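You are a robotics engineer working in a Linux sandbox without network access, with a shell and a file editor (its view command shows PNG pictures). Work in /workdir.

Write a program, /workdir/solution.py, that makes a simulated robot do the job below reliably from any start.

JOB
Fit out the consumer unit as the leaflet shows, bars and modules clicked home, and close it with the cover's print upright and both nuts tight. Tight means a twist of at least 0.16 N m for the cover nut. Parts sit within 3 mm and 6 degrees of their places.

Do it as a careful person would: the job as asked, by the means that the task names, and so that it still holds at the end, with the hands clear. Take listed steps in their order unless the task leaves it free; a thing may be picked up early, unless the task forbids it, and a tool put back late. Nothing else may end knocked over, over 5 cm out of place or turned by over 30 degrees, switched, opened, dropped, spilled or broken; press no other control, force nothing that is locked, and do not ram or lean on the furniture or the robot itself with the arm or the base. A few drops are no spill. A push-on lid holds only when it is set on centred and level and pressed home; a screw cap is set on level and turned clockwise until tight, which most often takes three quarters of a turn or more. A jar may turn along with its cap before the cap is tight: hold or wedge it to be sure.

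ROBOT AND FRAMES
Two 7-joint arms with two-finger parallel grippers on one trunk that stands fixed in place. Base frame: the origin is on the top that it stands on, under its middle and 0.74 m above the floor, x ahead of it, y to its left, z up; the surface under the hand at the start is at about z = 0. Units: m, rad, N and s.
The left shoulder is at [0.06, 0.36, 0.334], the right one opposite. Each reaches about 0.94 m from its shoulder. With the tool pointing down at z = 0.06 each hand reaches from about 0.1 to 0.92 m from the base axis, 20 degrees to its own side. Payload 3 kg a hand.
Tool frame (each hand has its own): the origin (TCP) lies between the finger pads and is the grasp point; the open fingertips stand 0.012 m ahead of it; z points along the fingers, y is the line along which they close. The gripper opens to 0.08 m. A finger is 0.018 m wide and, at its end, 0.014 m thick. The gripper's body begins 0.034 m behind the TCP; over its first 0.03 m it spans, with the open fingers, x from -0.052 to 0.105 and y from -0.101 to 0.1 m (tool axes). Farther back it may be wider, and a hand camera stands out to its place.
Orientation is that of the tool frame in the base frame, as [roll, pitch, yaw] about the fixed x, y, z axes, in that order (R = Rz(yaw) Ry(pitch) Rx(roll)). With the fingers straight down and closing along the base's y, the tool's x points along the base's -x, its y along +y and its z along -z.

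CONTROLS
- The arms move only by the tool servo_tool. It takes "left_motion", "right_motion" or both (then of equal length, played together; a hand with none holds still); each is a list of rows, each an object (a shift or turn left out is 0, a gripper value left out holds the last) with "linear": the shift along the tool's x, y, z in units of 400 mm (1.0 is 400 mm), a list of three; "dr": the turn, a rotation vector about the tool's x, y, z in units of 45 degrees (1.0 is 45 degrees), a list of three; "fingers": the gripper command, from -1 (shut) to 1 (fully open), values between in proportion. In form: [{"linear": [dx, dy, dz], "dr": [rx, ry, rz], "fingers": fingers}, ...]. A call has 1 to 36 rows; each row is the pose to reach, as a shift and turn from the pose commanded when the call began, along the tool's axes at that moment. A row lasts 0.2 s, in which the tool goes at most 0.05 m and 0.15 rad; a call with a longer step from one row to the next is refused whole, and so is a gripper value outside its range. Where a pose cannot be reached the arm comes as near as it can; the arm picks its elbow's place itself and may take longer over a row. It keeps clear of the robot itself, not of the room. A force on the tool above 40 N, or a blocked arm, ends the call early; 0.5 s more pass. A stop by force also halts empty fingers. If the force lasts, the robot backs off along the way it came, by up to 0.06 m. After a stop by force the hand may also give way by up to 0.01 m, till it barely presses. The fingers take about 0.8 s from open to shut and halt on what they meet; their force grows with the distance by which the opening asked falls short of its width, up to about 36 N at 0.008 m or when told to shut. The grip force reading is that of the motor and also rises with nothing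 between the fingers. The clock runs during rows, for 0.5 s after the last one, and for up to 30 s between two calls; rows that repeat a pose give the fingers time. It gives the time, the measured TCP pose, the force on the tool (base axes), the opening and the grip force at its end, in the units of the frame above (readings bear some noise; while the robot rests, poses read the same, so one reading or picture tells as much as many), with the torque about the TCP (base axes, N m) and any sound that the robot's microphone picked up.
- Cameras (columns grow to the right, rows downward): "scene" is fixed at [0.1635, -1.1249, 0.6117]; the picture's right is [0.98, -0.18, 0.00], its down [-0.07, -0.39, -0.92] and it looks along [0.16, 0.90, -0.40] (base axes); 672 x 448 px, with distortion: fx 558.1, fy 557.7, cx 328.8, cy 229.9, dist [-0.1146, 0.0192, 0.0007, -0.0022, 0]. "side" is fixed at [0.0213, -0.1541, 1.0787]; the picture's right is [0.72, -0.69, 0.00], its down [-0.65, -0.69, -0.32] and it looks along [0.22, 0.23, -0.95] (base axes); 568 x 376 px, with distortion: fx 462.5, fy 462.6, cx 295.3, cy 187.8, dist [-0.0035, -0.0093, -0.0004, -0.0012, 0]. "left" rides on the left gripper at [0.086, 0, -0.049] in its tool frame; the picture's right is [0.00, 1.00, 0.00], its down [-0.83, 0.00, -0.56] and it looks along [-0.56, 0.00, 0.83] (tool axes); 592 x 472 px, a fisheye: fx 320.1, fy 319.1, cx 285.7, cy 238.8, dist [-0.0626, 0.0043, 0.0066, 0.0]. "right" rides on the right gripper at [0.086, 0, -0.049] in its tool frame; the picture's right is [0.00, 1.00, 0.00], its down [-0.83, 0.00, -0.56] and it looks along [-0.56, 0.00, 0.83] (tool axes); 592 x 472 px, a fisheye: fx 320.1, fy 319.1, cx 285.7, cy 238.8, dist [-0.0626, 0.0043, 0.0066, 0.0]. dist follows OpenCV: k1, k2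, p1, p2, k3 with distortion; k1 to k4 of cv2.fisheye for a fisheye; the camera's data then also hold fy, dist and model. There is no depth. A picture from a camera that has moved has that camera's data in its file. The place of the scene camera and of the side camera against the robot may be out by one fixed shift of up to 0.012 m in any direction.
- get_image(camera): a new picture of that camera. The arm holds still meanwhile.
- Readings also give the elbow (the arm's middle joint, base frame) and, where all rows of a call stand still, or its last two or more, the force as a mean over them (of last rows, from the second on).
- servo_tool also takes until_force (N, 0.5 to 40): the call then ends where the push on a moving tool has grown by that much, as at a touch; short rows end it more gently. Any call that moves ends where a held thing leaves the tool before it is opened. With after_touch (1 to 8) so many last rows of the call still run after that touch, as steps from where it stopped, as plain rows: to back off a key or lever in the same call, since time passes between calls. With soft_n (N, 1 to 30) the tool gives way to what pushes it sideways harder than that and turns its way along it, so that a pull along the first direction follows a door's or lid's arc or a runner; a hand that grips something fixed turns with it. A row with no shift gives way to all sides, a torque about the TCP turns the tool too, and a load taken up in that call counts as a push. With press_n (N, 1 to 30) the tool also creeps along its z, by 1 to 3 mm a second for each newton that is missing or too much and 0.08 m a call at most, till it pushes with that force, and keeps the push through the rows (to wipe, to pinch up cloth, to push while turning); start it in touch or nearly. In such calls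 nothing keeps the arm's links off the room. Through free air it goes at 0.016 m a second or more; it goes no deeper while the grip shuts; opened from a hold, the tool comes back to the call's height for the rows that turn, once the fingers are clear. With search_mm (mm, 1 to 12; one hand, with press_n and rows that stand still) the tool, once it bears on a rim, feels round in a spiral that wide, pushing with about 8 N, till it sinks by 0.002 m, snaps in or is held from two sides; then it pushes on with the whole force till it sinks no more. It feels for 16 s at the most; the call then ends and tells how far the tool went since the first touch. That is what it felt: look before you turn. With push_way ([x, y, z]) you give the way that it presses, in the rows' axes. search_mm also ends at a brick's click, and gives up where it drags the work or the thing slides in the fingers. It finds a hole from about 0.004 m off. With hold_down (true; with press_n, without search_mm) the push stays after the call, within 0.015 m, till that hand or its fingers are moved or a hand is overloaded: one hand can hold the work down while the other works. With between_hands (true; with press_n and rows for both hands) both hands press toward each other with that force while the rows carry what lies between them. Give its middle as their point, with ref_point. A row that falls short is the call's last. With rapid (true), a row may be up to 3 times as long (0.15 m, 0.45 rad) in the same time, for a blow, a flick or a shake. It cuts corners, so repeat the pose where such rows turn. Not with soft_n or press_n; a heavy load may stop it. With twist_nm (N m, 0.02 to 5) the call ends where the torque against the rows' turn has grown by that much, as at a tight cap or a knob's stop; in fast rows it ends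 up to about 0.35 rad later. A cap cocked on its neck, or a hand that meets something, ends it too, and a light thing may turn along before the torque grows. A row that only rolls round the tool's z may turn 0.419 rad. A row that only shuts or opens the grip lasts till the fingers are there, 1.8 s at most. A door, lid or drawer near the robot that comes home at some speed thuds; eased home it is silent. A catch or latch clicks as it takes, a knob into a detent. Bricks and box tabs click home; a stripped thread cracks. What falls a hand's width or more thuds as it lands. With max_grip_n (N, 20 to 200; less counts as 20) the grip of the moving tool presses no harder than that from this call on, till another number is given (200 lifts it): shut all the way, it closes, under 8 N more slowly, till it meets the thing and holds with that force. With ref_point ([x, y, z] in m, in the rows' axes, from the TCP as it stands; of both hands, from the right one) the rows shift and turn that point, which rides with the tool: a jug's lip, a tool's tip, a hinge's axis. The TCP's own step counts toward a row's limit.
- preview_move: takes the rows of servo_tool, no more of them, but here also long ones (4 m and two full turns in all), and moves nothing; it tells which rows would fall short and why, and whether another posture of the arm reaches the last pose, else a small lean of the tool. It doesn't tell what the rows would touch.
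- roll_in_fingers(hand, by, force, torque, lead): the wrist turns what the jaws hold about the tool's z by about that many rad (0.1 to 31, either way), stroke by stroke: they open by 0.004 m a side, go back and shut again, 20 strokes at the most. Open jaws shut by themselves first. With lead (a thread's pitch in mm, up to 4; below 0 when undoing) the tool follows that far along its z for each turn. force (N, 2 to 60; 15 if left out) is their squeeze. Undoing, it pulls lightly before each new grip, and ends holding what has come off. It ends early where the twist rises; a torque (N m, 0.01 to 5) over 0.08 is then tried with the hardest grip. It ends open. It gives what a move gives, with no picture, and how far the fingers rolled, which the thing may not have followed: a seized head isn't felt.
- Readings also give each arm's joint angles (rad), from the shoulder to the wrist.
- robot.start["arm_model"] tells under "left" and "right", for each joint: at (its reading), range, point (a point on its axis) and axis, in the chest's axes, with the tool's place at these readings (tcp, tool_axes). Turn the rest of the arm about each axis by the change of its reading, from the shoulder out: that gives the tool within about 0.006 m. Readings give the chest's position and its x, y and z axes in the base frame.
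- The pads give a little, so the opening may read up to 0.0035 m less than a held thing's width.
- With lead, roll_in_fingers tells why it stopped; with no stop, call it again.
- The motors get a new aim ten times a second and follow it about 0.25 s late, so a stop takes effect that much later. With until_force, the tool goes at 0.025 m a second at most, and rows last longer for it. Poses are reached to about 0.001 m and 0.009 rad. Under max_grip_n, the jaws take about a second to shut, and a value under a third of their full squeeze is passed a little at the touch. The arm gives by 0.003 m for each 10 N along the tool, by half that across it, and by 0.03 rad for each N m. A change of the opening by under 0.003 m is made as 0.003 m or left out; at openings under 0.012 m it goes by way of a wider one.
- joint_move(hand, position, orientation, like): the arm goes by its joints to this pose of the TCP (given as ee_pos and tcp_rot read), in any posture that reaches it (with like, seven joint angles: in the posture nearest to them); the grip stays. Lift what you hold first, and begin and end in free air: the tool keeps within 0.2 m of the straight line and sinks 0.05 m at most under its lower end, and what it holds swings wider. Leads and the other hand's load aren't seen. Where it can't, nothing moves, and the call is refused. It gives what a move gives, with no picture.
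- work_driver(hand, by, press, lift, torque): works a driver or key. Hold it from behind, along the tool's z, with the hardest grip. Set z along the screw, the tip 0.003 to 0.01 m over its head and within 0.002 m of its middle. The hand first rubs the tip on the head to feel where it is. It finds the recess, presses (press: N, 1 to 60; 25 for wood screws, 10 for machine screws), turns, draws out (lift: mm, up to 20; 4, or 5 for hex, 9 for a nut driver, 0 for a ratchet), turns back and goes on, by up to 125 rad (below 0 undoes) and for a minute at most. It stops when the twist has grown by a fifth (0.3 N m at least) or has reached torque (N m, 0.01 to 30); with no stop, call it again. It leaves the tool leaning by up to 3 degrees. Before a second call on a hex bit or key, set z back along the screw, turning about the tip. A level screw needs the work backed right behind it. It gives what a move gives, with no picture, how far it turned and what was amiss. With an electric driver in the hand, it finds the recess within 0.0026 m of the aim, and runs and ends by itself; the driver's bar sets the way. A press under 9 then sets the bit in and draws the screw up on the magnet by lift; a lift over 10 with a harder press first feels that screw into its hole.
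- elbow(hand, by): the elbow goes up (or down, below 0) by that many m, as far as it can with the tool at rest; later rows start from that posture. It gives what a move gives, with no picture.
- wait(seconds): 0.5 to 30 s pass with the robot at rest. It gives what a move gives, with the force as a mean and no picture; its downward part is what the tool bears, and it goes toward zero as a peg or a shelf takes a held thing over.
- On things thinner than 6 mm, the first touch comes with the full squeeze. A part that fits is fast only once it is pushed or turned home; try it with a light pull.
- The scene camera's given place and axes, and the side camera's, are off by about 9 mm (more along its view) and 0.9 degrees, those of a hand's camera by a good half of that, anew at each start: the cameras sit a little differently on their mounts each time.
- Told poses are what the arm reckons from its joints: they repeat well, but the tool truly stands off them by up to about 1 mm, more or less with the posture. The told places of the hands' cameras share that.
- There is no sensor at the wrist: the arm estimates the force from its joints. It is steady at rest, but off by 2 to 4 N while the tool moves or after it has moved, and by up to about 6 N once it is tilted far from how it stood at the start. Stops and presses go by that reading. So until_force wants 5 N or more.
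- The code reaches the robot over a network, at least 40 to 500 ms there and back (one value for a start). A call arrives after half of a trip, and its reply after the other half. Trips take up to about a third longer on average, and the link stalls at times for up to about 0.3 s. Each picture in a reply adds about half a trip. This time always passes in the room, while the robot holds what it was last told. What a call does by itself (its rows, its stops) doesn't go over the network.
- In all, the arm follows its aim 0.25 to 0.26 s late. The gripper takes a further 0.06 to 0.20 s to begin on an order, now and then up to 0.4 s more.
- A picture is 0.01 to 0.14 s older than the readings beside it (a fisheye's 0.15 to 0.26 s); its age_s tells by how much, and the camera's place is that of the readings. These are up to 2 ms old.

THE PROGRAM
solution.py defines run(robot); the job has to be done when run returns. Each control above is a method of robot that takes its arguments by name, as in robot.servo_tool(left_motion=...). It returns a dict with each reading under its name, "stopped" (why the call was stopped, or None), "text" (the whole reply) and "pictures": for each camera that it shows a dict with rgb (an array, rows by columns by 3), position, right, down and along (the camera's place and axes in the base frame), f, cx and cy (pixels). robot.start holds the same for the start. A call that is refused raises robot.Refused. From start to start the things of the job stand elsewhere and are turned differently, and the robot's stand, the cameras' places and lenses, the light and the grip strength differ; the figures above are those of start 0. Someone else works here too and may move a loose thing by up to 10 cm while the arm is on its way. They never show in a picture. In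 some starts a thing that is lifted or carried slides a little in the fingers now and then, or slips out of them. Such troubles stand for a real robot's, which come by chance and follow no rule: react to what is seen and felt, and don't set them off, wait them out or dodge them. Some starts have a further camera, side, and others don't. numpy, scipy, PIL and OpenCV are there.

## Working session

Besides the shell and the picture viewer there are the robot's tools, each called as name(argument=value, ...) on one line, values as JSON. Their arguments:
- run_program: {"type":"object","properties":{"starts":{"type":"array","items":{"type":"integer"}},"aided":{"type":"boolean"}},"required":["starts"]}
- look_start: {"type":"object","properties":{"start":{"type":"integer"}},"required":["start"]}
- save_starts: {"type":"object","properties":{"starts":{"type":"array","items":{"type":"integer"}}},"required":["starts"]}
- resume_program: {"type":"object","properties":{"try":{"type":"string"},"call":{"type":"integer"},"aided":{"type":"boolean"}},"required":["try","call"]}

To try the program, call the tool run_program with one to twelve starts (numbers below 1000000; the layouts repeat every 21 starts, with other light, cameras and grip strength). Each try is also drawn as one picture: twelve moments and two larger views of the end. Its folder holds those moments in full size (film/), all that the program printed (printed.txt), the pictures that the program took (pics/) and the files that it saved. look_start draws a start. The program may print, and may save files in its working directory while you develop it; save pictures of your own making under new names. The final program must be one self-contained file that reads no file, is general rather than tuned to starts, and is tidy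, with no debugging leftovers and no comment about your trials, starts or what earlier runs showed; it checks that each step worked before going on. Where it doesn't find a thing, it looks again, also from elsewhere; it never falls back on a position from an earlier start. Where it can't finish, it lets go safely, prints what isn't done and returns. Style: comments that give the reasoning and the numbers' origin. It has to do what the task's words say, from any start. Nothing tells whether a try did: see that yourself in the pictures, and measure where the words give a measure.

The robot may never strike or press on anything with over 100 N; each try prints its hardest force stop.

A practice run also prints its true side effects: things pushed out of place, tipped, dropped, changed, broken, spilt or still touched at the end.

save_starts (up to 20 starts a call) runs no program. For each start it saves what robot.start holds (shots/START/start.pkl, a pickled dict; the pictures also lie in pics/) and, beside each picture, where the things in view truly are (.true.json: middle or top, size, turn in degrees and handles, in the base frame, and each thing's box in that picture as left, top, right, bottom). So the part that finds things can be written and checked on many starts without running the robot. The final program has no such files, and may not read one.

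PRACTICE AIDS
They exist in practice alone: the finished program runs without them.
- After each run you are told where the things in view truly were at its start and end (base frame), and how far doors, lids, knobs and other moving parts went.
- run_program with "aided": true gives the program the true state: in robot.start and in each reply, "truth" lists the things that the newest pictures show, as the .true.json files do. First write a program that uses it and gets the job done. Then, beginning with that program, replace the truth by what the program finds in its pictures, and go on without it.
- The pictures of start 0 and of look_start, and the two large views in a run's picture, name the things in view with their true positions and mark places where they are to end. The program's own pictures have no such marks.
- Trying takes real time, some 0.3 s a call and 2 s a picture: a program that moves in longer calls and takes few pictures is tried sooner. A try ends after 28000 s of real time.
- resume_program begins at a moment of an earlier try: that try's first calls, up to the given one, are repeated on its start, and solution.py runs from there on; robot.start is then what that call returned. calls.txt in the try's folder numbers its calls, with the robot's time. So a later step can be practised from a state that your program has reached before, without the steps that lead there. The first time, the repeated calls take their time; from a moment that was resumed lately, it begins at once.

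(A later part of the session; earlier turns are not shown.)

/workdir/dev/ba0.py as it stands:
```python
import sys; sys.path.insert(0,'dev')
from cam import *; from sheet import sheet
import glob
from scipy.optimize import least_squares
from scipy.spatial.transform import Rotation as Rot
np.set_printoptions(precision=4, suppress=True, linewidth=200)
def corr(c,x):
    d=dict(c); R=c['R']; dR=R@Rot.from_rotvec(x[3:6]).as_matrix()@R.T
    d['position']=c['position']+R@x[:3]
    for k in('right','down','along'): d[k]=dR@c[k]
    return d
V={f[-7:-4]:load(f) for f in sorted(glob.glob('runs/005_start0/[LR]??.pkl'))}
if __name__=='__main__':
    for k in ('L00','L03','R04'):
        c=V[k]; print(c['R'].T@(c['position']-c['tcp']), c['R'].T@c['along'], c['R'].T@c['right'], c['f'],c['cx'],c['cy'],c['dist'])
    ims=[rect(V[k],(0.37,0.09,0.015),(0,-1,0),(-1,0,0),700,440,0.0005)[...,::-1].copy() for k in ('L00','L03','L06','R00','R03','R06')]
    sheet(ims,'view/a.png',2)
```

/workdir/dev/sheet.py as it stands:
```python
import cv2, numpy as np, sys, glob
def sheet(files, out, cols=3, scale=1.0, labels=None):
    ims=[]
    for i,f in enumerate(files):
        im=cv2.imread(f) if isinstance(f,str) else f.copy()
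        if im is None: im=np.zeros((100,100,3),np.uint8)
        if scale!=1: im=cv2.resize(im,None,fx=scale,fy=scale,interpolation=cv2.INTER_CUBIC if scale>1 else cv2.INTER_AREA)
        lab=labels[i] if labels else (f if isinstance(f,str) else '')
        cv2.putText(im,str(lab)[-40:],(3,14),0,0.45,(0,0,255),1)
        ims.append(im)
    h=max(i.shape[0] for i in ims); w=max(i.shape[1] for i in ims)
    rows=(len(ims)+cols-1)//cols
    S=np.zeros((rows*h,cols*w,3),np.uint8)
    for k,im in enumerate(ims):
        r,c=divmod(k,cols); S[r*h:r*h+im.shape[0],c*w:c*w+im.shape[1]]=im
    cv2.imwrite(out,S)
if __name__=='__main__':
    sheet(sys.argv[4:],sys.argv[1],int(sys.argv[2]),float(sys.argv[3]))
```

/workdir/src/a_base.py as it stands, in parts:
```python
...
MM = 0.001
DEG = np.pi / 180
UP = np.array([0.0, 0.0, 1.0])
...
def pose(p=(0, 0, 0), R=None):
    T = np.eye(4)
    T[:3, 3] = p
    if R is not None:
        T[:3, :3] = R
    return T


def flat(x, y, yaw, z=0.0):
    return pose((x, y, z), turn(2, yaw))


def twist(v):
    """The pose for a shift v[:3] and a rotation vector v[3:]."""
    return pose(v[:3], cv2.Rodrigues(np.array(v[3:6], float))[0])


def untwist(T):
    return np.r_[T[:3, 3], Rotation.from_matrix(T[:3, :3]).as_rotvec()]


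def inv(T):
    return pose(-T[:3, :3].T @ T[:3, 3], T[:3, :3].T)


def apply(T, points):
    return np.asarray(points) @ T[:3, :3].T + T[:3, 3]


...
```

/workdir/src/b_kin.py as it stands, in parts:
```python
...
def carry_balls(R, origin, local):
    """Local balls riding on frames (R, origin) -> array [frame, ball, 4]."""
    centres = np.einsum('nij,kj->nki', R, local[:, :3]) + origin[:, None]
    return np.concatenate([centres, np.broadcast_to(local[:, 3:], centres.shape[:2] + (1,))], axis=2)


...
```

```bash
cd /workdir; cat > src/c_model.py <<'E'


# ---------------------------------------------------------------- the things of the job

# Colours of upward faces after white balance, with the floor of the case as 1.
PAINT = {'case': (1, 1, 1), 'light': (1.25, 1.25, 1.22), 'white': (1.4, 1.4, 1.4), 'dark': (0.33, 0.33, 0.33),
         'black': (0.2, 0.2, 0.2), 'slate': (0.85, 0.87, 0.87), 'red': (1.15, 0.33, 0.3), 'yellow': (1.3, 1.05, 0.25),
         'purple': (0.68, 0.4, 0.95), 'blue': (0.3, 0.58, 1.15), 'green': (0.3, 0.85, 0.42), 'orange': (1.4, 0.72, 0.25),
         'brass': (1.2, 0.85, 0.25), 'wood': (1.25, 0.98, 0.6), 'board': (1.2, 1.12, 0.85), 'hidden': (0, 0, 0)}
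PAINTS = list(PAINT)
COLOURS = np.array([PAINT[name] for name in PAINTS], np.float32)
SIDE_SHADE = 0.62  # the light comes from above

# All measures are in mm, taken from calibrated hand-camera pictures. In a thing's own frame x runs to the
# right and y away from the viewer as the leaflet shows it, and z = 0 is its underside.
PITCH = 18.0
RAIL_SEAT, POCKET_SEAT, NOTCH_SEAT = 22.0, 24.5, 21.0
SHOULDER, NOSE = 45.0, 66.0
STUD_X, POST_TOP, STUD_TOP = 134.0, 78.0, 92.0
POCKET_X, POCKET_Y, NOTCH_X, WALL_Y, SLOT_Y = 60.0, 62.0, 60.0, -88.5, -36.5
COVER_TOP, NUT_TOP = 37.0, 15.0
# The leaflet's row, from the end stop to the right; the strip in the case repeats it.
ROW = [('red', -99), ('yellow', -63), ('purple', -36), ('blue', -18), ('blue', 0), ('black', 18), ('green', 36),
       ('green', 54), ('orange', 72), ('blank', 90), ('blank', 108)]


def block(paint, x, y, half_x, half_y, z0, z1, round_=False, edges=True):
    return x - half_x, y - half_y, z0, x + half_x, y + half_y, z1, PAINTS.index(paint), round_, edges


def patch(paint, x, y, half_x, half_y, z, round_=False, edges=True):
    return block(paint, x, y, half_x, half_y, z - 0.1, z, round_, edges)


class Shape:
    """Upright boxes and cylinders with their paint: enough to predict a picture and to keep clear of the thing."""

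    def __init__(self, blocks):
        rows = np.array(blocks, float)
        self.low, self.high = rows[:, :3] * MM, rows[:, 3:6] * MM
        self.paint, self.round, self.edged = rows[:, 6].astype(int), rows[:, 7] > 0, rows[:, 8] > 0
        self.middle, self.half = (self.low + self.high) / 2, (self.high - self.low) / 2
        self.bulky = self.half[:, 2] > 0.5 * MM

    def solids(self, T):
        return [(T @ pose(m), h) for m, h in zip(self.middle[self.bulky], self.half[self.bulky])]

    def cast(self, origin, rays):
        """Distance, paint and surface normal where rays (in the shape's frame) first meet it."""
        origin = np.broadcast_to(origin, rays.shape)
        rays = np.where(np.abs(rays) < 1e-9, 1e-9, rays)
        a, b = (self.low - origin[:, None]) / rays[:, None], (self.high - origin[:, None]) / rays[:, None]
        enter, leave = np.minimum(a, b), np.maximum(a, b)
        if self.round.any():
            off, way = origin[:, None, :2] - self.middle[self.round, :2], rays[:, None, :2]
            square = (way ** 2).sum(-1)
            mid = -(off * way).sum(-1) / square
            spare = (self.half[self.round, 0] ** 2 - ((off + mid[..., None] * way) ** 2).sum(-1)) / square
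            span = np.sign(spare) * np.sqrt(np.abs(spare))
            enter[:, self.round, :2], leave[:, self.round, :2] = (mid - span)[..., None], (mid + span)[..., None]
        near = enter.max(axis=2)
        near[(near > leave.min(axis=2)) | (near < 0)] = np.inf
        every, first = np.arange(len(rays)), near.argmin(axis=1)
        face = np.eye(3)[enter[every, first].argmax(axis=1)]
        return near[every, first], self.paint[first], -face * np.sign(rays)

    def outline(self, eye, step):
        """Points along the edges and their directions; a cylinder's flanks are where `eye` sees them."""
        points, ways = [], []
        for m, h, is_round, bulky in zip(*(a[self.edged] for a in (self.middle, self.half, self.round, self.bulky))):
            lines = []
            if is_round:
                angles = np.linspace(0, 2 * np.pi, max(8, int(2 * np.pi * h[0] / step)), endpoint=False)
                radial = np.c_[np.cos(angles), np.sin(angles), 0 * angles]
                points.append(m + radial * h[0] + UP * h[2])
                ways.append(np.cross(UP, radial))
                across = np.cross(UP, eye - m)
                lines = [(m + s * h[0] * across / np.linalg.norm(across), 2) for s in (-1, 1) if bulky]
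            else:
                for signs in itertools.product((-1, 0, 1), repeat=3):
                    if signs.count(0) == 1 and (bulky or signs[2] == 1):
                        lines.append((m + h * signs, signs.index(0)))
            for centre, axis in lines:
                count = int(np.clip(2 * h[axis] / step, 1, 30))
                way = np.tile(np.eye(3)[axis], (count, 1))
                points.append(centre + way * ((np.arange(count) + 1) / (count + 1) * 2 - 1)[:, None] * h[axis])
                ways.append(way)
        return np.concatenate(points), np.concatenate(ways)


def module_shape(colour):
    poles = (-PITCH / 2, PITCH / 2) if colour in ('red', 'yellow') else (0,)
    half = len(poles) * PITCH / 2 - 0.2
    blocks = [block('light', 0, 0, half, 41, 6, SHOULDER), block('light', 0, 0, half, 22.5, SHOULDER, NOSE)]
    blocks += [block('light', 0, y, half, 11.5, 0, 6, edges=False) for y in (-29.5, 29.5)]
    blocks += [patch('black', x, SLOT_Y, 4.25, 1.75, SHOULDER + 0.1) for x in poles]
    if colour == 'blank':
        return Shape(blocks)
    blocks += [patch('dark', x, y, 3.75, 3.75, SHOULDER + 0.3, True) for x in poles for y in (32, -28.5)]
    blocks.append(patch(colour, 0, 13.5, half - 0.6, 7.5, NOSE + 0.3))
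    if colour == 'orange':
        return Shape(blocks + [block(colour, 0, -8, 6, 6, NOSE, 70, True)])
    return Shape(blocks + [patch('dark', 0, -7, half - 2.3, 9, NOSE + 0.3),
                           block(colour, 0, -11.75, half - 2.8, 3.25, NOSE, 73, edges=False)])


def unit_shape():
    blocks = [block('board', 0, 0, 157, 102, 0, 12, edges=False), block('case', 0, 0, 142, 87, 12, 15, edges=False),
              block('case', 0, -WALL_Y, 145, 1.5, 12, 45), block('case', 0, WALL_Y, 47.5, 1.5, 12, 45),
              block('case', 2, 0, 120, 12.5, 15, 20.5, edges=False), block('black', -119, 0, 2, 20, 15, 50),
              patch('white', 0, -55, 117.5, 8, 15.2, edges=False)]
    for s, colour in ((-1, 'blue'), (1, 'green')):
        blocks += [block('case', s * 143.5, 0, 1.5, 87, 12, 45), block('case', s * 108.75, WALL_Y, 36.25, 1.5, 12, 45),
                   block('case', s * NOTCH_X, WALL_Y, 12.5, 1.5, 12, NOTCH_SEAT, edges=False),
                   block('case', 2, s * 15, 120, 2.5, 15, 27.5, edges=False),
                   block('light', s * STUD_X, 0, 6, 6, 15, POST_TOP, True, False),
                   block('light', s * STUD_X, 0, 2.5, 2.5, POST_TOP, STUD_TOP, True, False),
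                   block('case', s * POCKET_X, POCKET_Y, 44, 8, 15, POCKET_SEAT - 0.2, edges=False),
                   patch(colour, s * POCKET_X, POCKET_Y, 41.5, 6, POCKET_SEAT)]
        for r in (-1, 1):
            blocks += [block('case', s * POCKET_X, POCKET_Y + r * 9.25, 46.5, 1.25, 15, 28, edges=False),
                       block('case', s * POCKET_X + r * 45.25, POCKET_Y, 1.25, 8, 15, 28, edges=False)]
    blocks += [patch('dark', x, 0, 8, 2.5, 20.6) for x in range(-100, 101, 40)]
    blocks += [patch('slate' if colour == 'blank' else colour, x, -55, 17 if x < -50 else 8, 7, 15.3) for colour, x in ROW]
    return Shape(blocks)


def bar_shape(colour):
    return Shape([block(colour, 0, 0, 43, 7, 0, 14), block('brass', 0, 0, 40, 4, 14, 22)])


def cover_shape():
    blocks = [patch('yellow', -100, -68, 7, 7, COVER_TOP + 0.2, True, False)]
    for s in (-1, 1):
        blocks += [block('white', 0, s * 56.75, 145, 33.25, COVER_TOP - 3, COVER_TOP),
                   block('white', s * 132, 0, 13, 23.5, COVER_TOP - 3, COVER_TOP),
                   block('white', 0, s * 88.5, 145, 1.5, 0, COVER_TOP - 3, edges=False),
                   block('white', s * 143.5, 0, 1.5, 87, 0, COVER_TOP - 3, edges=False),
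                   block('light', 0, s * 60, 26, 6, COVER_TOP, 56, edges=False),
                   patch('black', s * STUD_X, 0, 3.5, 3.5, COVER_TOP + 0.1, True)]
    return Shape(blocks)


MODULES = list(dict(ROW))
SHAPES = {colour: module_shape(colour) for colour in MODULES}
SHAPES.update(
    unit=unit_shape(), cover=cover_shape(), neutral=bar_shape('blue'), earth=bar_shape('green'),
    inlet=Shape([block('black', 0, y, 15.5, 2.4, 0, 24) for y in (-4.6, 4.6)] + [block('black', 0, 0, 12, 2.2, 0, 24)]),
    comb=Shape([block('slate', 0, 0, 62, 4, 10, 21)] + [block('brass', x, 0, 3, 0.75, 0, 10) for x in range(-54, 55, 18)]),
    nut=Shape([block('brass', 0, 0, 9.5, 9.5, 5, NUT_TOP, True), block('brass', 0, 0, 6, 6, 0, 5, True, False),
               patch('black', 0, 0, 2.5, 2.5, NUT_TOP + 0.1, True)]))
TABLE = Shape([block('wood', 400, 0, 450, 750, -40, 0, edges=False)])


def hand_shape(opening):
    """What the hand hides from its own camera, with a little to spare."""
    y = opening / MM / 2
    return Shape([block('hidden', 0, 0, 22, 104, -100, -32)]
                 + [block('hidden', 0, s * (y + 7.5), 10.5, 8.3, -12, 13.5) for s in (-1, 1)]
                 + [block('hidden', 0, s * (y + 15), 12, 14, -36, -7) for s in (-1, 1)])
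E
cat > src/d_vision.py <<'E'


# ---------------------------------------------------------------- pictures

# Brightness, red-green and blue-green. Brightness counts less, as it changes with shade.
OPPONENT = np.array([[0.25, 0.25, 0.25], [1, -1, 0], [0, -1, 1]], np.float32)


class View:
    """One fisheye picture with the camera's pose, and the hand that it shows."""

    def __init__(self, picture, tool, opening, mount, white):
        self.rgb = picture['rgb'].astype(np.float32)
        self.told = pose(picture['position'], np.array([picture['right'], picture['down'], picture['along']]).T)
        self.focal, self.centre = np.array([picture['f'], picture['fy']]), np.array([picture['cx'], picture['cy']])
        self.lens = np.r_[np.asarray(picture['dist'])[::-1], 1]
        self.tool, self.hand = tool, (hand_shape(opening), tool)
        self.correct(mount, white)

    def correct(self, mount, white):
        self.T = self.told @ mount
        self.eye = self.T[:3, 3]
        self.image = (self.rgb / white).astype(np.float32)
        self.tones = self.image @ OPPONENT.T

    def project(self, points):
        p = (points - self.eye) @ self.T[:3, :3]
        off_axis = np.hypot(p[..., 0], p[..., 1]) + 1e-12
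        angle = np.arctan2(off_axis, p[..., 2])
        return p[..., :2] * (angle * np.polyval(self.lens, angle ** 2) / off_axis)[..., None] * self.focal + self.centre

    def rays(self, pixels):
        xy = (pixels - self.centre) / self.focal
        bent = np.hypot(xy[:, 0], xy[:, 1]) + 1e-12
        angle = bent
        for _ in range(6):
            angle = bent / np.polyval(self.lens, angle ** 2)
        return np.c_[xy * (np.sin(angle) / bent)[:, None], np.cos(angle)] @ self.T[:3, :3].T

    def shows(self, pixels):
        """Inside the frame and inside the lens's circle (radius about 310 pixels)."""
        return (((pixels > 4) & (pixels < np.array(self.rgb.shape[1::-1]) - 5)).all(axis=-1)
                & (np.linalg.norm(pixels - self.centre, axis=-1) < 300))


def sample(image, pixels):
    rows = pixels.reshape(-1, pixels.shape[-2], 2).astype(np.float32)
    values = cv2.remap(image, rows, None, cv2.INTER_LINEAR, borderMode=cv2.BORDER_REPLICATE)
    return values.reshape(pixels.shape[:-1] + image.shape[2:])


def trace(scene, origin, rays):
    """Distance, paint and expected colour along rays into a list of (shape, pose)."""
    depth, paint, shade = np.full(len(rays), np.inf), np.full(len(rays), PAINTS.index('hidden')), np.ones(len(rays))
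    for shape, T in scene:
        d, p, normal = shape.cast(apply(inv(T), origin), rays @ T[:3, :3])
        nearer = d < depth
        depth[nearer], paint[nearer] = d[nearer], p[nearer]
        shade[nearer] = np.where(normal[nearer] @ T[2, :3] > 0.6, 1, SIDE_SHADE)
    return depth, paint, COLOURS[paint] * shade[:, None]


class Edges:
    """The edge points of a shape that a view should show, each with the step in colour expected across it."""

    def __init__(self, view, shape, T, others):
        self.view = view
        eye = apply(inv(T), view.eye)
        points, ways = shape.outline(eye, max(2 * MM, np.linalg.norm(eye) / 60))
        pixels = view.project(apply(T, points))
        along = view.project(apply(T, points + ways * MM)) - pixels
        length = np.linalg.norm(along, axis=1)
        keep = view.shows(pixels) & (length > 0.25)
        points, pixels, across = points[keep], pixels[keep], (along[:, ::-1] * [1, -1] / (length[:, None] + 1e-9))[keep]
        probes = pixels + np.array([-2.2, -0.3, 0.3, 2.2])[:, None, None] * across
        scene = [(shape, T), view.hand, (TABLE, np.eye(4))] + others
        depth, paint, colour = (a.reshape((4, len(points)) + a.shape[1:])
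                                for a in trace(scene, view.eye, view.rays(probes.reshape(-1, 2))))
        step = (colour[2] - colour[1]) @ OPPONENT.T
        size = np.linalg.norm(step, axis=1)
        wide = np.linalg.norm((colour[3] - colour[0]) @ OPPONENT.T - step, axis=1) < 0.5 * size
        bare = depth[1:3].min(axis=0) > np.linalg.norm(points - eye, axis=1) - 2 * MM
        keep = bare & wide & (size > 0.15) & (paint != PAINTS.index('hidden')).all(axis=0)
        self.points, self.across, self.step, self.size = points[keep], across[keep], step[keep], size[keep]

    def support(self, poses, reach=2.0):
        """For each pose, the share of the edges that the picture has within about `reach` pixels."""
        pixels = self.view.project(np.einsum('nij,kj->nki', poses[:, :3, :3], self.points) + poses[:, None, :3, 3])
        tones = cv2.GaussianBlur(self.view.tones, (0, 0), 0.4 * reach)
        seen = sample(tones, pixels + reach * self.across) - sample(tones, pixels - reach * self.across)
        match = (seen * self.step).sum(axis=-1) / self.size
        likeness = match / (np.linalg.norm(seen, axis=-1) + 1e-6)
        return (np.clip(match / (0.4 * self.size), 0, 1) * np.clip(2.5 * likeness - 1, 0, 1)).mean(axis=1)

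    def offsets(self, T, reach):
        """How many pixels each edge lies off its predicted place, and how far to trust that."""
        steps = np.arange(-reach - 2, reach + 2.01, 0.5)
        lines = self.view.project(apply(T, self.points))[:, None] + steps[:, None] * self.across[:, None]
        sideways = self.across[:, None, ::-1] * [1, -1]
        profile = sum(sample(self.view.tones, lines + k * sideways) for k in (-1, 0, 1)) / 3
        slope = gaussian_filter1d((profile * self.step[:, None]).sum(axis=-1) / self.size[:, None], 1.8, axis=1,
                                  order=1, mode='nearest')
        inner = slope[:, 1:-1]
        peaks = (inner > slope[:, :-2]) & (inner >= slope[:, 2:]) & (np.abs(steps[1:-1]) <= reach)
        rating = inner * peaks * np.exp(-0.5 * (steps[1:-1] / reach) ** 2)
        every, best = np.arange(len(slope)), rating.argmax(axis=1) + 1
        before, top, after = (slope[every, best + k] for k in (-1, 0, 1))
        offset = steps[best] + 0.25 * (before - after) / np.minimum(before - 2 * top + after, -1e-9)
        found = rating.max(axis=1) > 0.01
        return np.where(found, offset, 0), found * np.clip(top / 0.05, 0, 1) * np.clip(top / (0.06 * self.size), 0, 1)


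def fit(views, shape, T, others, spread, reaches=(5, 3, 2, 1.5), frame=None):
    """Move a shape's pose till its edges lie on those in the views.

    `spread` is how far T may be off in shift and turn, in the axes of `frame` (the thing's own if left out).
    Returns the pose and the share of its edges found there.
    """
    frame = T if frame is None else frame
    spread = np.asarray(spread, float)
    change = np.zeros(6)

    def placed(v):
        return frame @ twist(v * spread) @ inv(frame) @ T

    for reach in reaches:
        edges = [e for e in (Edges(view, shape, placed(change), others) for view in views) if len(e.points)]
        if sum(len(e.points) for e in edges) < 8:
            return T, 0.0
        offset, trust = np.concatenate([e.offsets(placed(change), reach) for e in edges], axis=1)

        def positions(v):
            return np.concatenate([(e.view.project(apply(placed(v), e.points)) * e.across).sum(axis=1) for e in edges])

        slopes = (np.array([positions(change + 0.01 * d) for d in np.eye(6)]) - positions(change)).T / 0.01
        step = np.zeros(6)
        for scale in reach * np.array([1, 0.5, 0.35, 0.3, 0.3]):
            # Neighbouring points share their errors, so each counts as if it were good to 1.5 pixels.
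            weight = trust / (1 + ((offset - slopes @ step) / scale) ** 2) ** 2 / 1.5 ** 2
            step = np.linalg.solve(slopes.T * weight @ slopes + np.eye(6), slopes.T * weight @ offset - change)
        change = change + step
    T = placed(change)
    return T, np.average([e.support(T[None])[0] for e in edges], weights=[len(e.points) for e in edges])


def scan(views, shape, T, others, shifts, reach=3.0, frame=None):
    """The best of many changes (rows of shift and turn, in `frame`) to a pose, as a start for fit."""
    frame = T if frame is None else frame
    changes = np.tile(np.eye(4), (len(shifts), 1, 1))
    changes[:, :3, :3], changes[:, :3, 3] = Rotation.from_rotvec(shifts[:, 3:]).as_matrix(), shifts[:, :3]
    poses = frame @ changes @ (inv(frame) @ T)
    edges = [Edges(view, shape, T, others) for view in views]
    score = np.zeros(len(poses)) + sum(e.support(poses, reach) * len(e.points) for e in edges if len(e.points))
    return poses[(score * (1 - 0.05 * np.abs(shifts[:, :3]).sum(axis=1) / np.abs(shifts[:, :3]).max())).argmax()]


def grid(x=(0,), y=(0,), z=(0,), roll=(0,), pitch=(0,), yaw=(0,)):
    """All combinations of shifts (mm) and turns (degrees)."""
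    return np.array(list(itertools.product(x, y, z, roll, pitch, yaw))) * ([MM] * 3 + [DEG] * 3)
E
cat > dev/vis.py <<'E'
import sys,pickle,glob,time; sys.path.insert(0,'/workdir/dev')
import os
for f in sorted(glob.glob('/workdir/src/[a-y]_*.py')): exec(compile(open(f).read(),f,'exec'))
from sheet import sheet
np.set_printoptions(precision=4,suppress=True,linewidth=200)
def load(f): return pickle.load(open(f,'rb'))
def overlay(v,shape,T,others=[],S=3,crop=True,pad=25,px=None):
    e=Edges(v,shape,T,others); off,tr=e.offsets(T,2) if len(e.points) else ([],[])
    uv=v.project(apply(T,e.points)) if len(e.points) else v.project(T[None,:3,3])
    lo=np.maximum(uv.min(0)-pad,0).astype(int) if crop else np.zeros(2,int); hi=np.minimum(uv.max(0)+pad,[592,472]).astype(int) if crop else np.array([592,472])
    if px: S=px/max(hi-lo)
    im=cv2.resize(v.rgb[lo[1]:hi[1],lo[0]:hi[0],::-1].astype(np.uint8),None,fx=S,fy=S,interpolation=cv2.INTER_CUBIC)
    for p,o,t in zip(uv,off,tr):
        c=(0,255,0) if t>0.3 and abs(o)<0.6 else (0,200,255) if t>0.3 else (255,0,255)
        cv2.circle(im,tuple((((p-lo+0.5)*S-0.5)*16).astype(int)),20,c,-1,cv2.LINE_AA,4)
    return im
def render(v,scene,k=2):
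    u,w=np.meshgrid(np.arange(0,592,k),np.arange(0,472,k)); px=np.c_[u.ravel(),w.ravel()].astype(float)
    d,p,c=trace(scene+[v.hand,(TABLE,np.eye(4))],v.eye,v.rays(px))
    return p.reshape(u.shape),c.reshape(u.shape+(3,)),v.image[::k,::k]
NAMES={'inlet':'inlet','comb':'comb','cover':'cover','neutral':'neutral','earth':'earth','stair':'orange'}
def kind_of(n):
    for k,v in NAMES.items():
        if k in n: return v
    return n.split()[0]
def truth_parts(L): return [(kind_of(t['name']),flat(*t['centre'][:2],t['yaw']*DEG,0.005 if 'comb' in t['name'] else 0)) for t in L]
E
cat > dev/t4.py <<'E'
exec(open('dev/vis.py').read())
from ba0 import corr
X,_,_=load('dev/cal0.pkl')
def V(f,h,w=0.08):
    c=load(f); return View(corr(c,X[h]),pose(c['tcp'],c['R']),w,np.eye(4),np.array([160,162,155.]))
U=flat(0.3601,0.1004,-np.pi/2); parts=truth_parts(load('dev/lay.pkl')[0])
if __name__=='__main__':
    ims=[]
    for k in('L01','L03','R07','L12'):
        v=V(f'runs/005_start0/{k}.pkl',k[0]); t0=time.time()
        T,s=fit([v],SHAPES['unit'],U,[],[.005]*3+[.02]*3); print(k,untwist(inv(U)@T),s,time.time()-t0)
        ims.append(overlay(v,SHAPES['unit'],T,px=900))
    sheet(ims,'view/a.png',2)
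E
python3 dev/t4.py
```

```text
L01 [-0.0002  0.0001 -0.0002  0.0004  0.0004  0.0026] 0.8106941511334159 0.18099117279052734
L03 [-0.0002  0.0003 -0.0002  0.0021 -0.0009  0.0029] 0.8752488279543414 0.16683745384216309
R07 [ 0.0002  0.      0.0003 -0.0013 -0.0036  0.0011] 0.9099105924210747 0.12905287742614746
L12 [-0.0002  0.0001  0.0003 -0.0022 -0.004   0.0034] 0.893902602043844 0.10981273651123047
```

View /workdir/view/a.png

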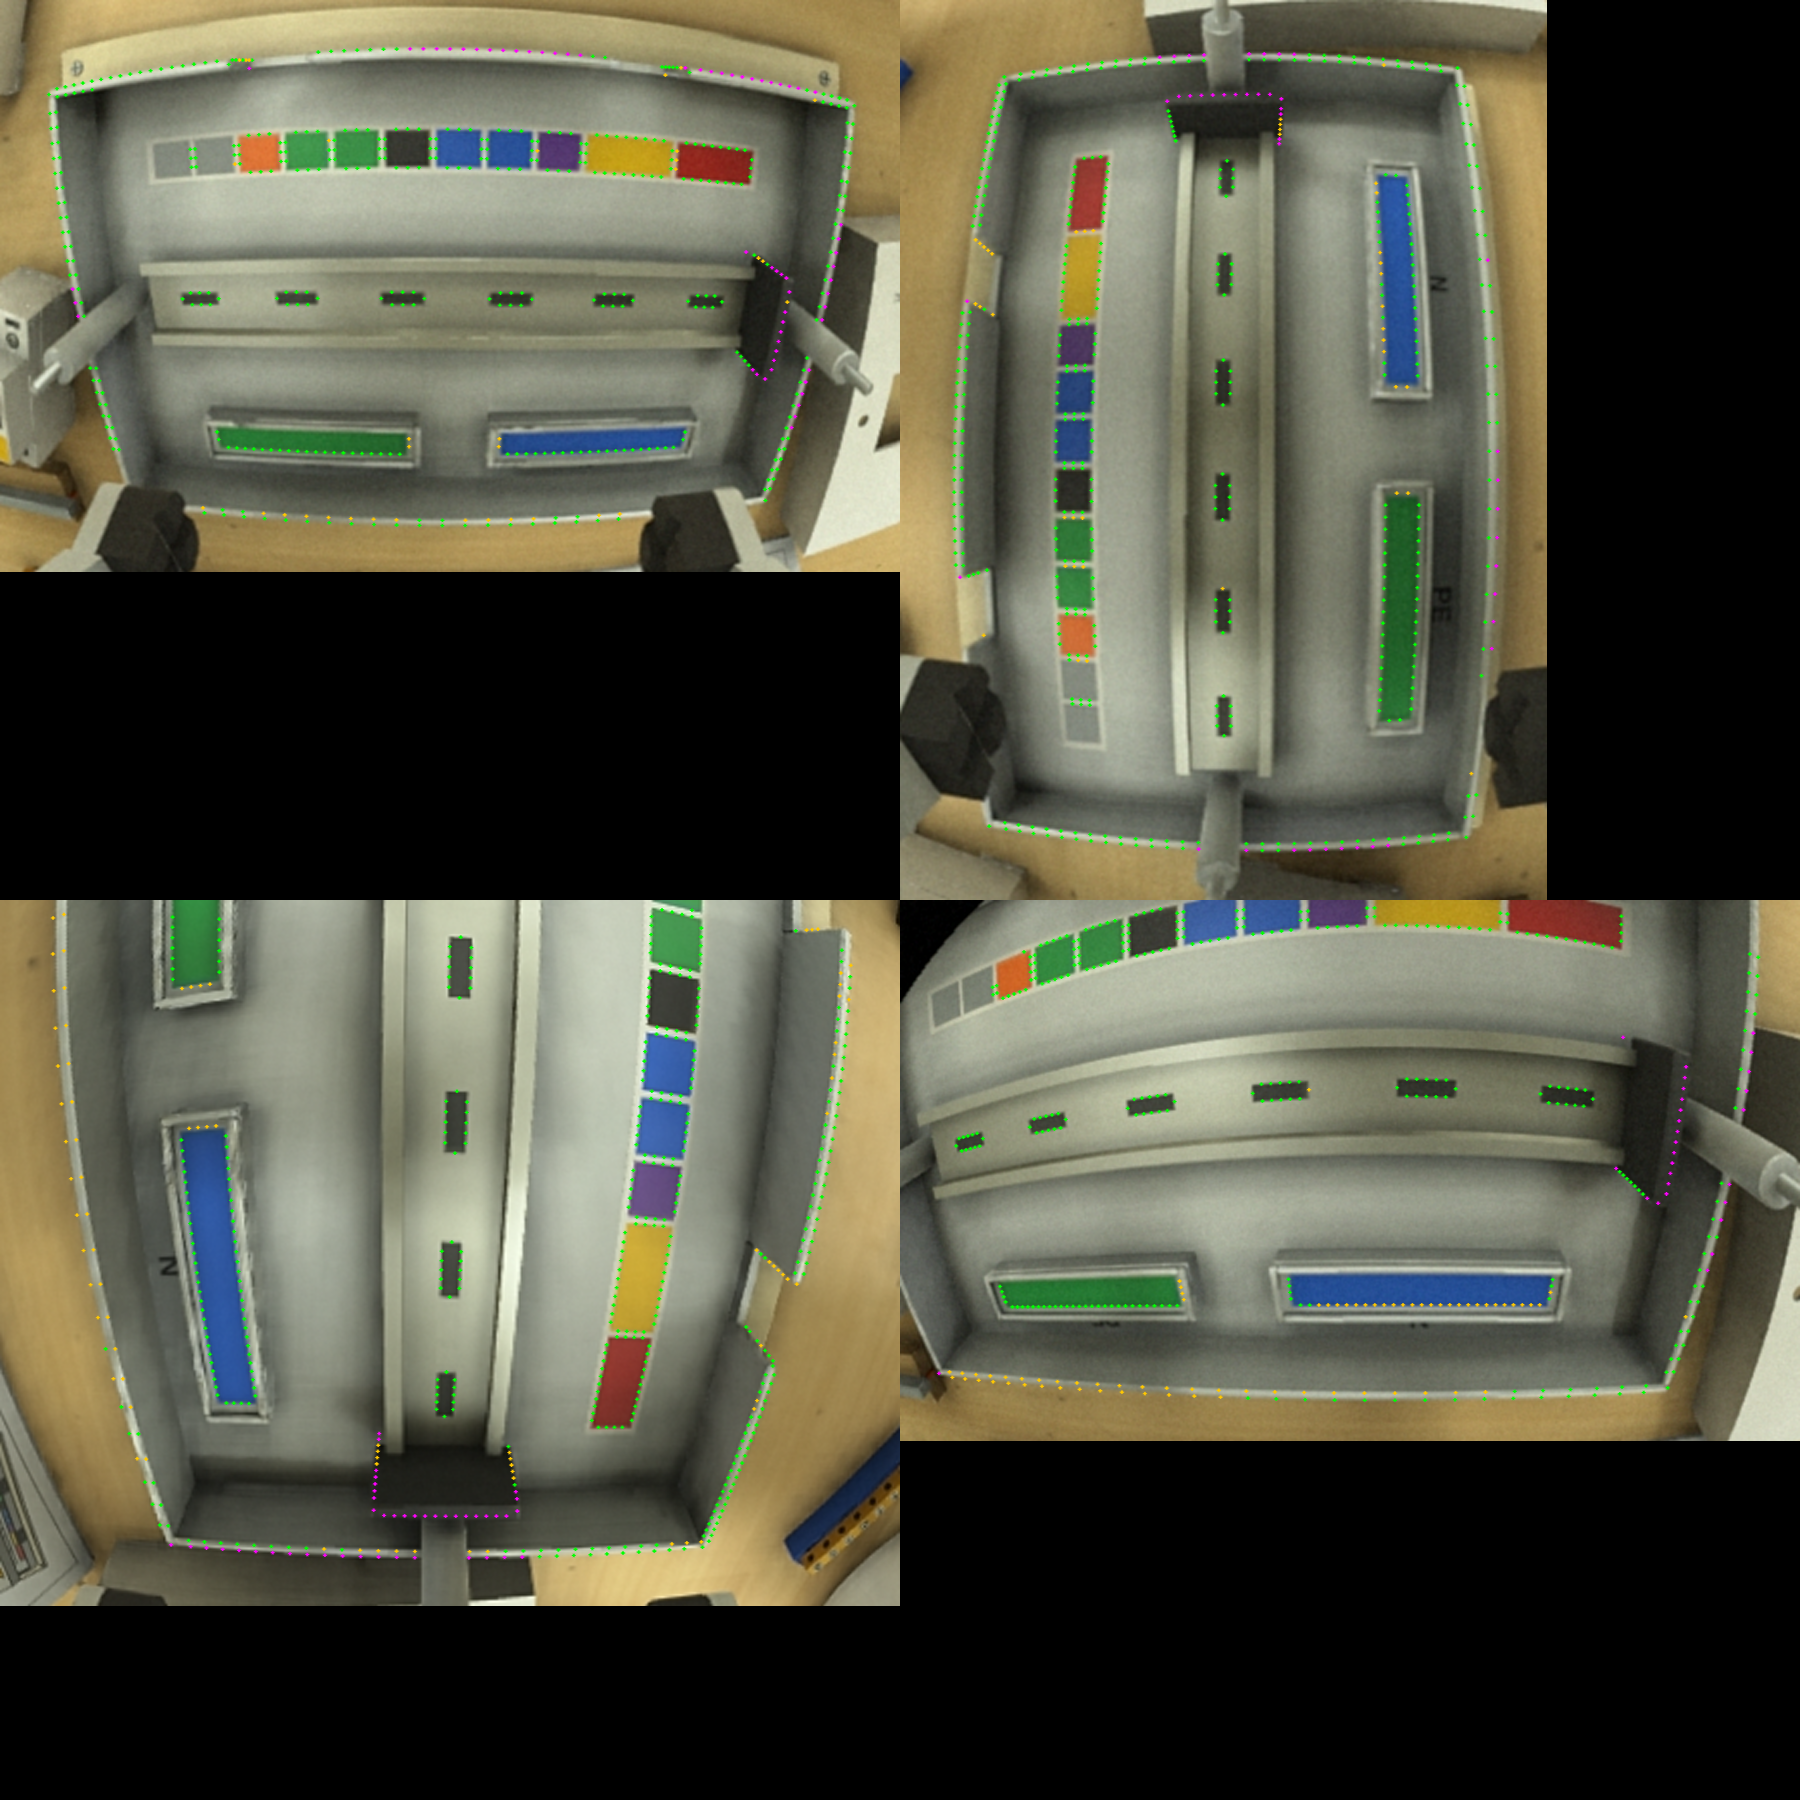

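```bash
cd /workdir; cat > dev/dims.py <<'E'
import copy
def dims(views,shape,T,others,reaches=(4,3,2,2),prior=1.5,cam=(.0007,.003),show=None,free=(.005,.005,1e-5,1e-5,1e-5,.05),minw=6):
    sh=copy.deepcopy(shape); B0=np.c_[sh.low,sh.high].copy(); nb=len(B0); nv=len(views)
    x=np.zeros(6+6*nv+6*nb); sp=np.r_[free,np.tile([cam[0]]*3+[cam[1]]*3,nv),np.full(6*nb,prior*MM)]
    for reach in reaches:
        B=B0+x[6+6*nv:].reshape(-1,6); sh.low,sh.high=B[:,:3].copy(),B[:,3:].copy()
        thin=~sh.bulky; sh.low[thin,2]=sh.high[thin,2]-1e-4
        sh.middle,sh.half=(sh.low+sh.high)/2,(sh.high-sh.low)/2
        J=[];O=[];W=[];Ts=[]
        for k,v in enumerate(views):
            Tk=T@twist(x[:6])@twist(x[6+6*k:12+6*k]); Ts.append(Tk); e=Edges(v,sh,Tk,others)
            if len(e.points)<5: continue
            o,w=e.offsets(Tk,reach); P=e.points; p0=v.project(apply(Tk,P))
            d=lambda Q:((v.project(apply(Tk,Q))-p0)*e.across).sum(1)/1e-4
            j=np.zeros((len(P),len(x)))
            for i in range(6): j[:,i]=j[:,6+6*k+i]=d(apply(twist(np.eye(6)[i]*1e-4),P))
            inside=((P[:,None]>=sh.low-1e-7)&(P[:,None]<=sh.high+1e-7)).all(2)&sh.edged
            on=np.concatenate([abs(P[:,None]-sh.low)<1e-7,abs(P[:,None]-sh.high)<1e-7],2)&inside[...,None]
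            cnt=on.sum(2)+np.where(sh.round&inside&(abs(np.linalg.norm(P[:,None,:2]-sh.middle[:,:2],axis=2)-sh.half[:,0])<1e-7),1.5,0); b=cnt.argmax(1)
            for n in range(len(P)):
                base=6+6*nv+6*b[n]
                if sh.round[b[n]]:
                    r=(P[n,:2]-sh.middle[b[n],:2])/sh.half[b[n],0]
                    for a in(0,1):
                        j[n,base+a]+=j[n,a]/2; j[n,base+3+a]+=j[n,a]/2
                        g=(j[n,0]*r[0]+j[n,1]*r[1])/4; j[n,base+a]-=g; j[n,base+3+a]+=g
                    if on[n,b[n],5]: j[n,base+5]=j[n,2]
                else:
                    for f in range(6):
                        if on[n,b[n],f]: j[n,base+f]=j[n,f%3]
            J.append(j);O.append(o);W.append(w)
        J=np.concatenate(J)*sp;O=np.concatenate(O);W=np.concatenate(W); st=np.zeros(len(x))
        for sc in reach*np.array([1,.6,.4,.4]):
            w=W/(1+((O-J@st)/sc)**2)**2; H=J.T*w@J+np.eye(len(x)); st=np.linalg.solve(H,J.T*w@O-x/sp)
        x+=st*sp
    B=(B0+x[6+6*nv:].reshape(-1,6))*1000; sd=(np.sqrt(np.diag(np.linalg.inv(H)))*sp)[6+6*nv:].reshape(-1,6)*1000
    print('pose',x[:6],'median resid',np.median(abs(O-J@st)[W>.5]).round(2))
    for i in range(nb):
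        if sh.edged[i] and(show is None or i in show):
            print(i,PAINTS[sh.paint[i]],' '.join(f'{"xyz"[a]}:'+'..'.join(f'{B[i,f]:.1f}' if sd[i,f]<0.55*prior else '?' for f in(a,a+3)) for a in range(3)))
    return sh,Ts
E
cat > dev/t5.py <<'E'
exec(open('dev/t4.py').read().split("if __name__")[0]); exec(open('dev/dims.py').read())
VS={k:V(f'runs/005_start0/{k}.pkl',k[0]) for k in [f'L{i:02d}' for i in range(19)]+[f'R{i:02d}' for i in range(20)]}
U=flat(0.3601,0.1004,-np.pi/2+0.002)
scene=[(SHAPES[k],T) for k,T in parts]
if __name__=='__main__':
    dims([VS[k] for k in VS if int(k[1:])<(13 if k[0]=='L' else 9)],SHAPES['unit'],U,[])
    ims=[]
    for i,(k,T) in enumerate(parts):
        if k in('purple','black') or i in(10,13): continue
        oth=[s for j,s in enumerate(scene) if j!=i]+[(SHAPES['unit'],U)]
        vs=[v for v in VS.values() if np.linalg.norm(v.eye-T[:3,3])<0.3 and len(Edges(v,SHAPES[k],T,oth).points)>15]
        vs.sort(key=lambda v:np.linalg.norm(v.eye-T[:3,3])); print('==',k,len(vs))
        sh,Ts=dims(vs,SHAPES[k],T,oth)
        ims+=[overlay(vs[j],sh,Ts[j],oth,px=300,pad=10) for j in(0,1,2)]
    sheet(ims,'view/a.png',6)
E
python3 dev/t5.py
```

```text
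pose [ 0.0001  0.      0.     -0.      0.     -0.0004] median resid 0.11
2 case x:-144.7..144.8 y:86.7..89.8 z:?..44.8
3 case x:-47.3..47.1 y:-89.9..-87.1 z:12.7..44.9
5 black x:-117.9..-117.9 y:-20.6..20.8 z:14.2..49.2
7 case x:-145.4..-142.1 y:?..? z:11.6..44.4
8 case x:-144.6..-73.1 y:-90.0..-87.1 z:12.6..44.8
14 blue x:-100.9..-19.2 y:56.1..67.9 z:?..25.2
19 case x:141.9..145.1 y:?..? z:11.9..44.5
20 case x:73.1..144.4 y:-89.9..-87.1 z:12.8..45.0
26 green x:19.2..100.9 y:56.1..67.9 z:?..25.1
31 dark x:-108.0..-92.2 y:-2.5..2.5 z:?..20.7
32 dark x:-68.0..-52.1 y:-2.5..2.5 z:?..20.7
33 dark x:-27.9..-12.1 y:-2.5..2.5 z:?..20.7
34 dark x:12.1..27.9 y:-2.5..2.5 z:?..20.7
35 dark x:52.1..67.9 y:-2.5..2.5 z:?..20.7
36 dark x:92.1..107.9 y:-2.5..2.5 z:?..20.7
37 red x:-116.0..-82.4 y:-61.8..-48.1 z:?..15.4
38 yellow x:-79.8..-46.2 y:-61.9..-48.1 z:?..15.4
39 purple x:-44.0..-28.3 y:-61.9..-48.1 z:?..15.4
40 blue x:-25.8..-10.4 y:-61.9..-48.1 z:?..15.5
41 blue x:-7.8..7.8 y:-61.9..-48.1 z:?..15.4
42 black x:10.1..25.8 y:-61.8..-48.1 z:?..15.4
43 green x:28.2..43.7 y:-61.9..-48.1 z:?..15.4
44 green x:46.4..61.9 y:-61.9..-48.2 z:?..15.4
45 orange x:64.1..79.8 y:-61.8..-48.1 z:?..15.4
46 slate x:82.2..97.8 y:?..? z:?..15.3
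47 slate x:100.1..? y:?..? z:?..15.4
== inlet 2
pose [-0.0005 -0.0004  0.     -0.      0.      0.0026] median resid 0.06
0 black x:?..? y:?..? z:?..?
1 black x:-15.3..? y:?..? z:?..?
2 black x:?..? y:?..? z:?..?Traceback (most recent call last):
  File "/workdir/dev/t5.py", line 14, in <module>
    ims+=[overlay(vs[j],sh,Ts[j],oth,px=300,pad=10) for j in(0,1,2)]
                  ~~^^^
IndexError: list index out of range
```

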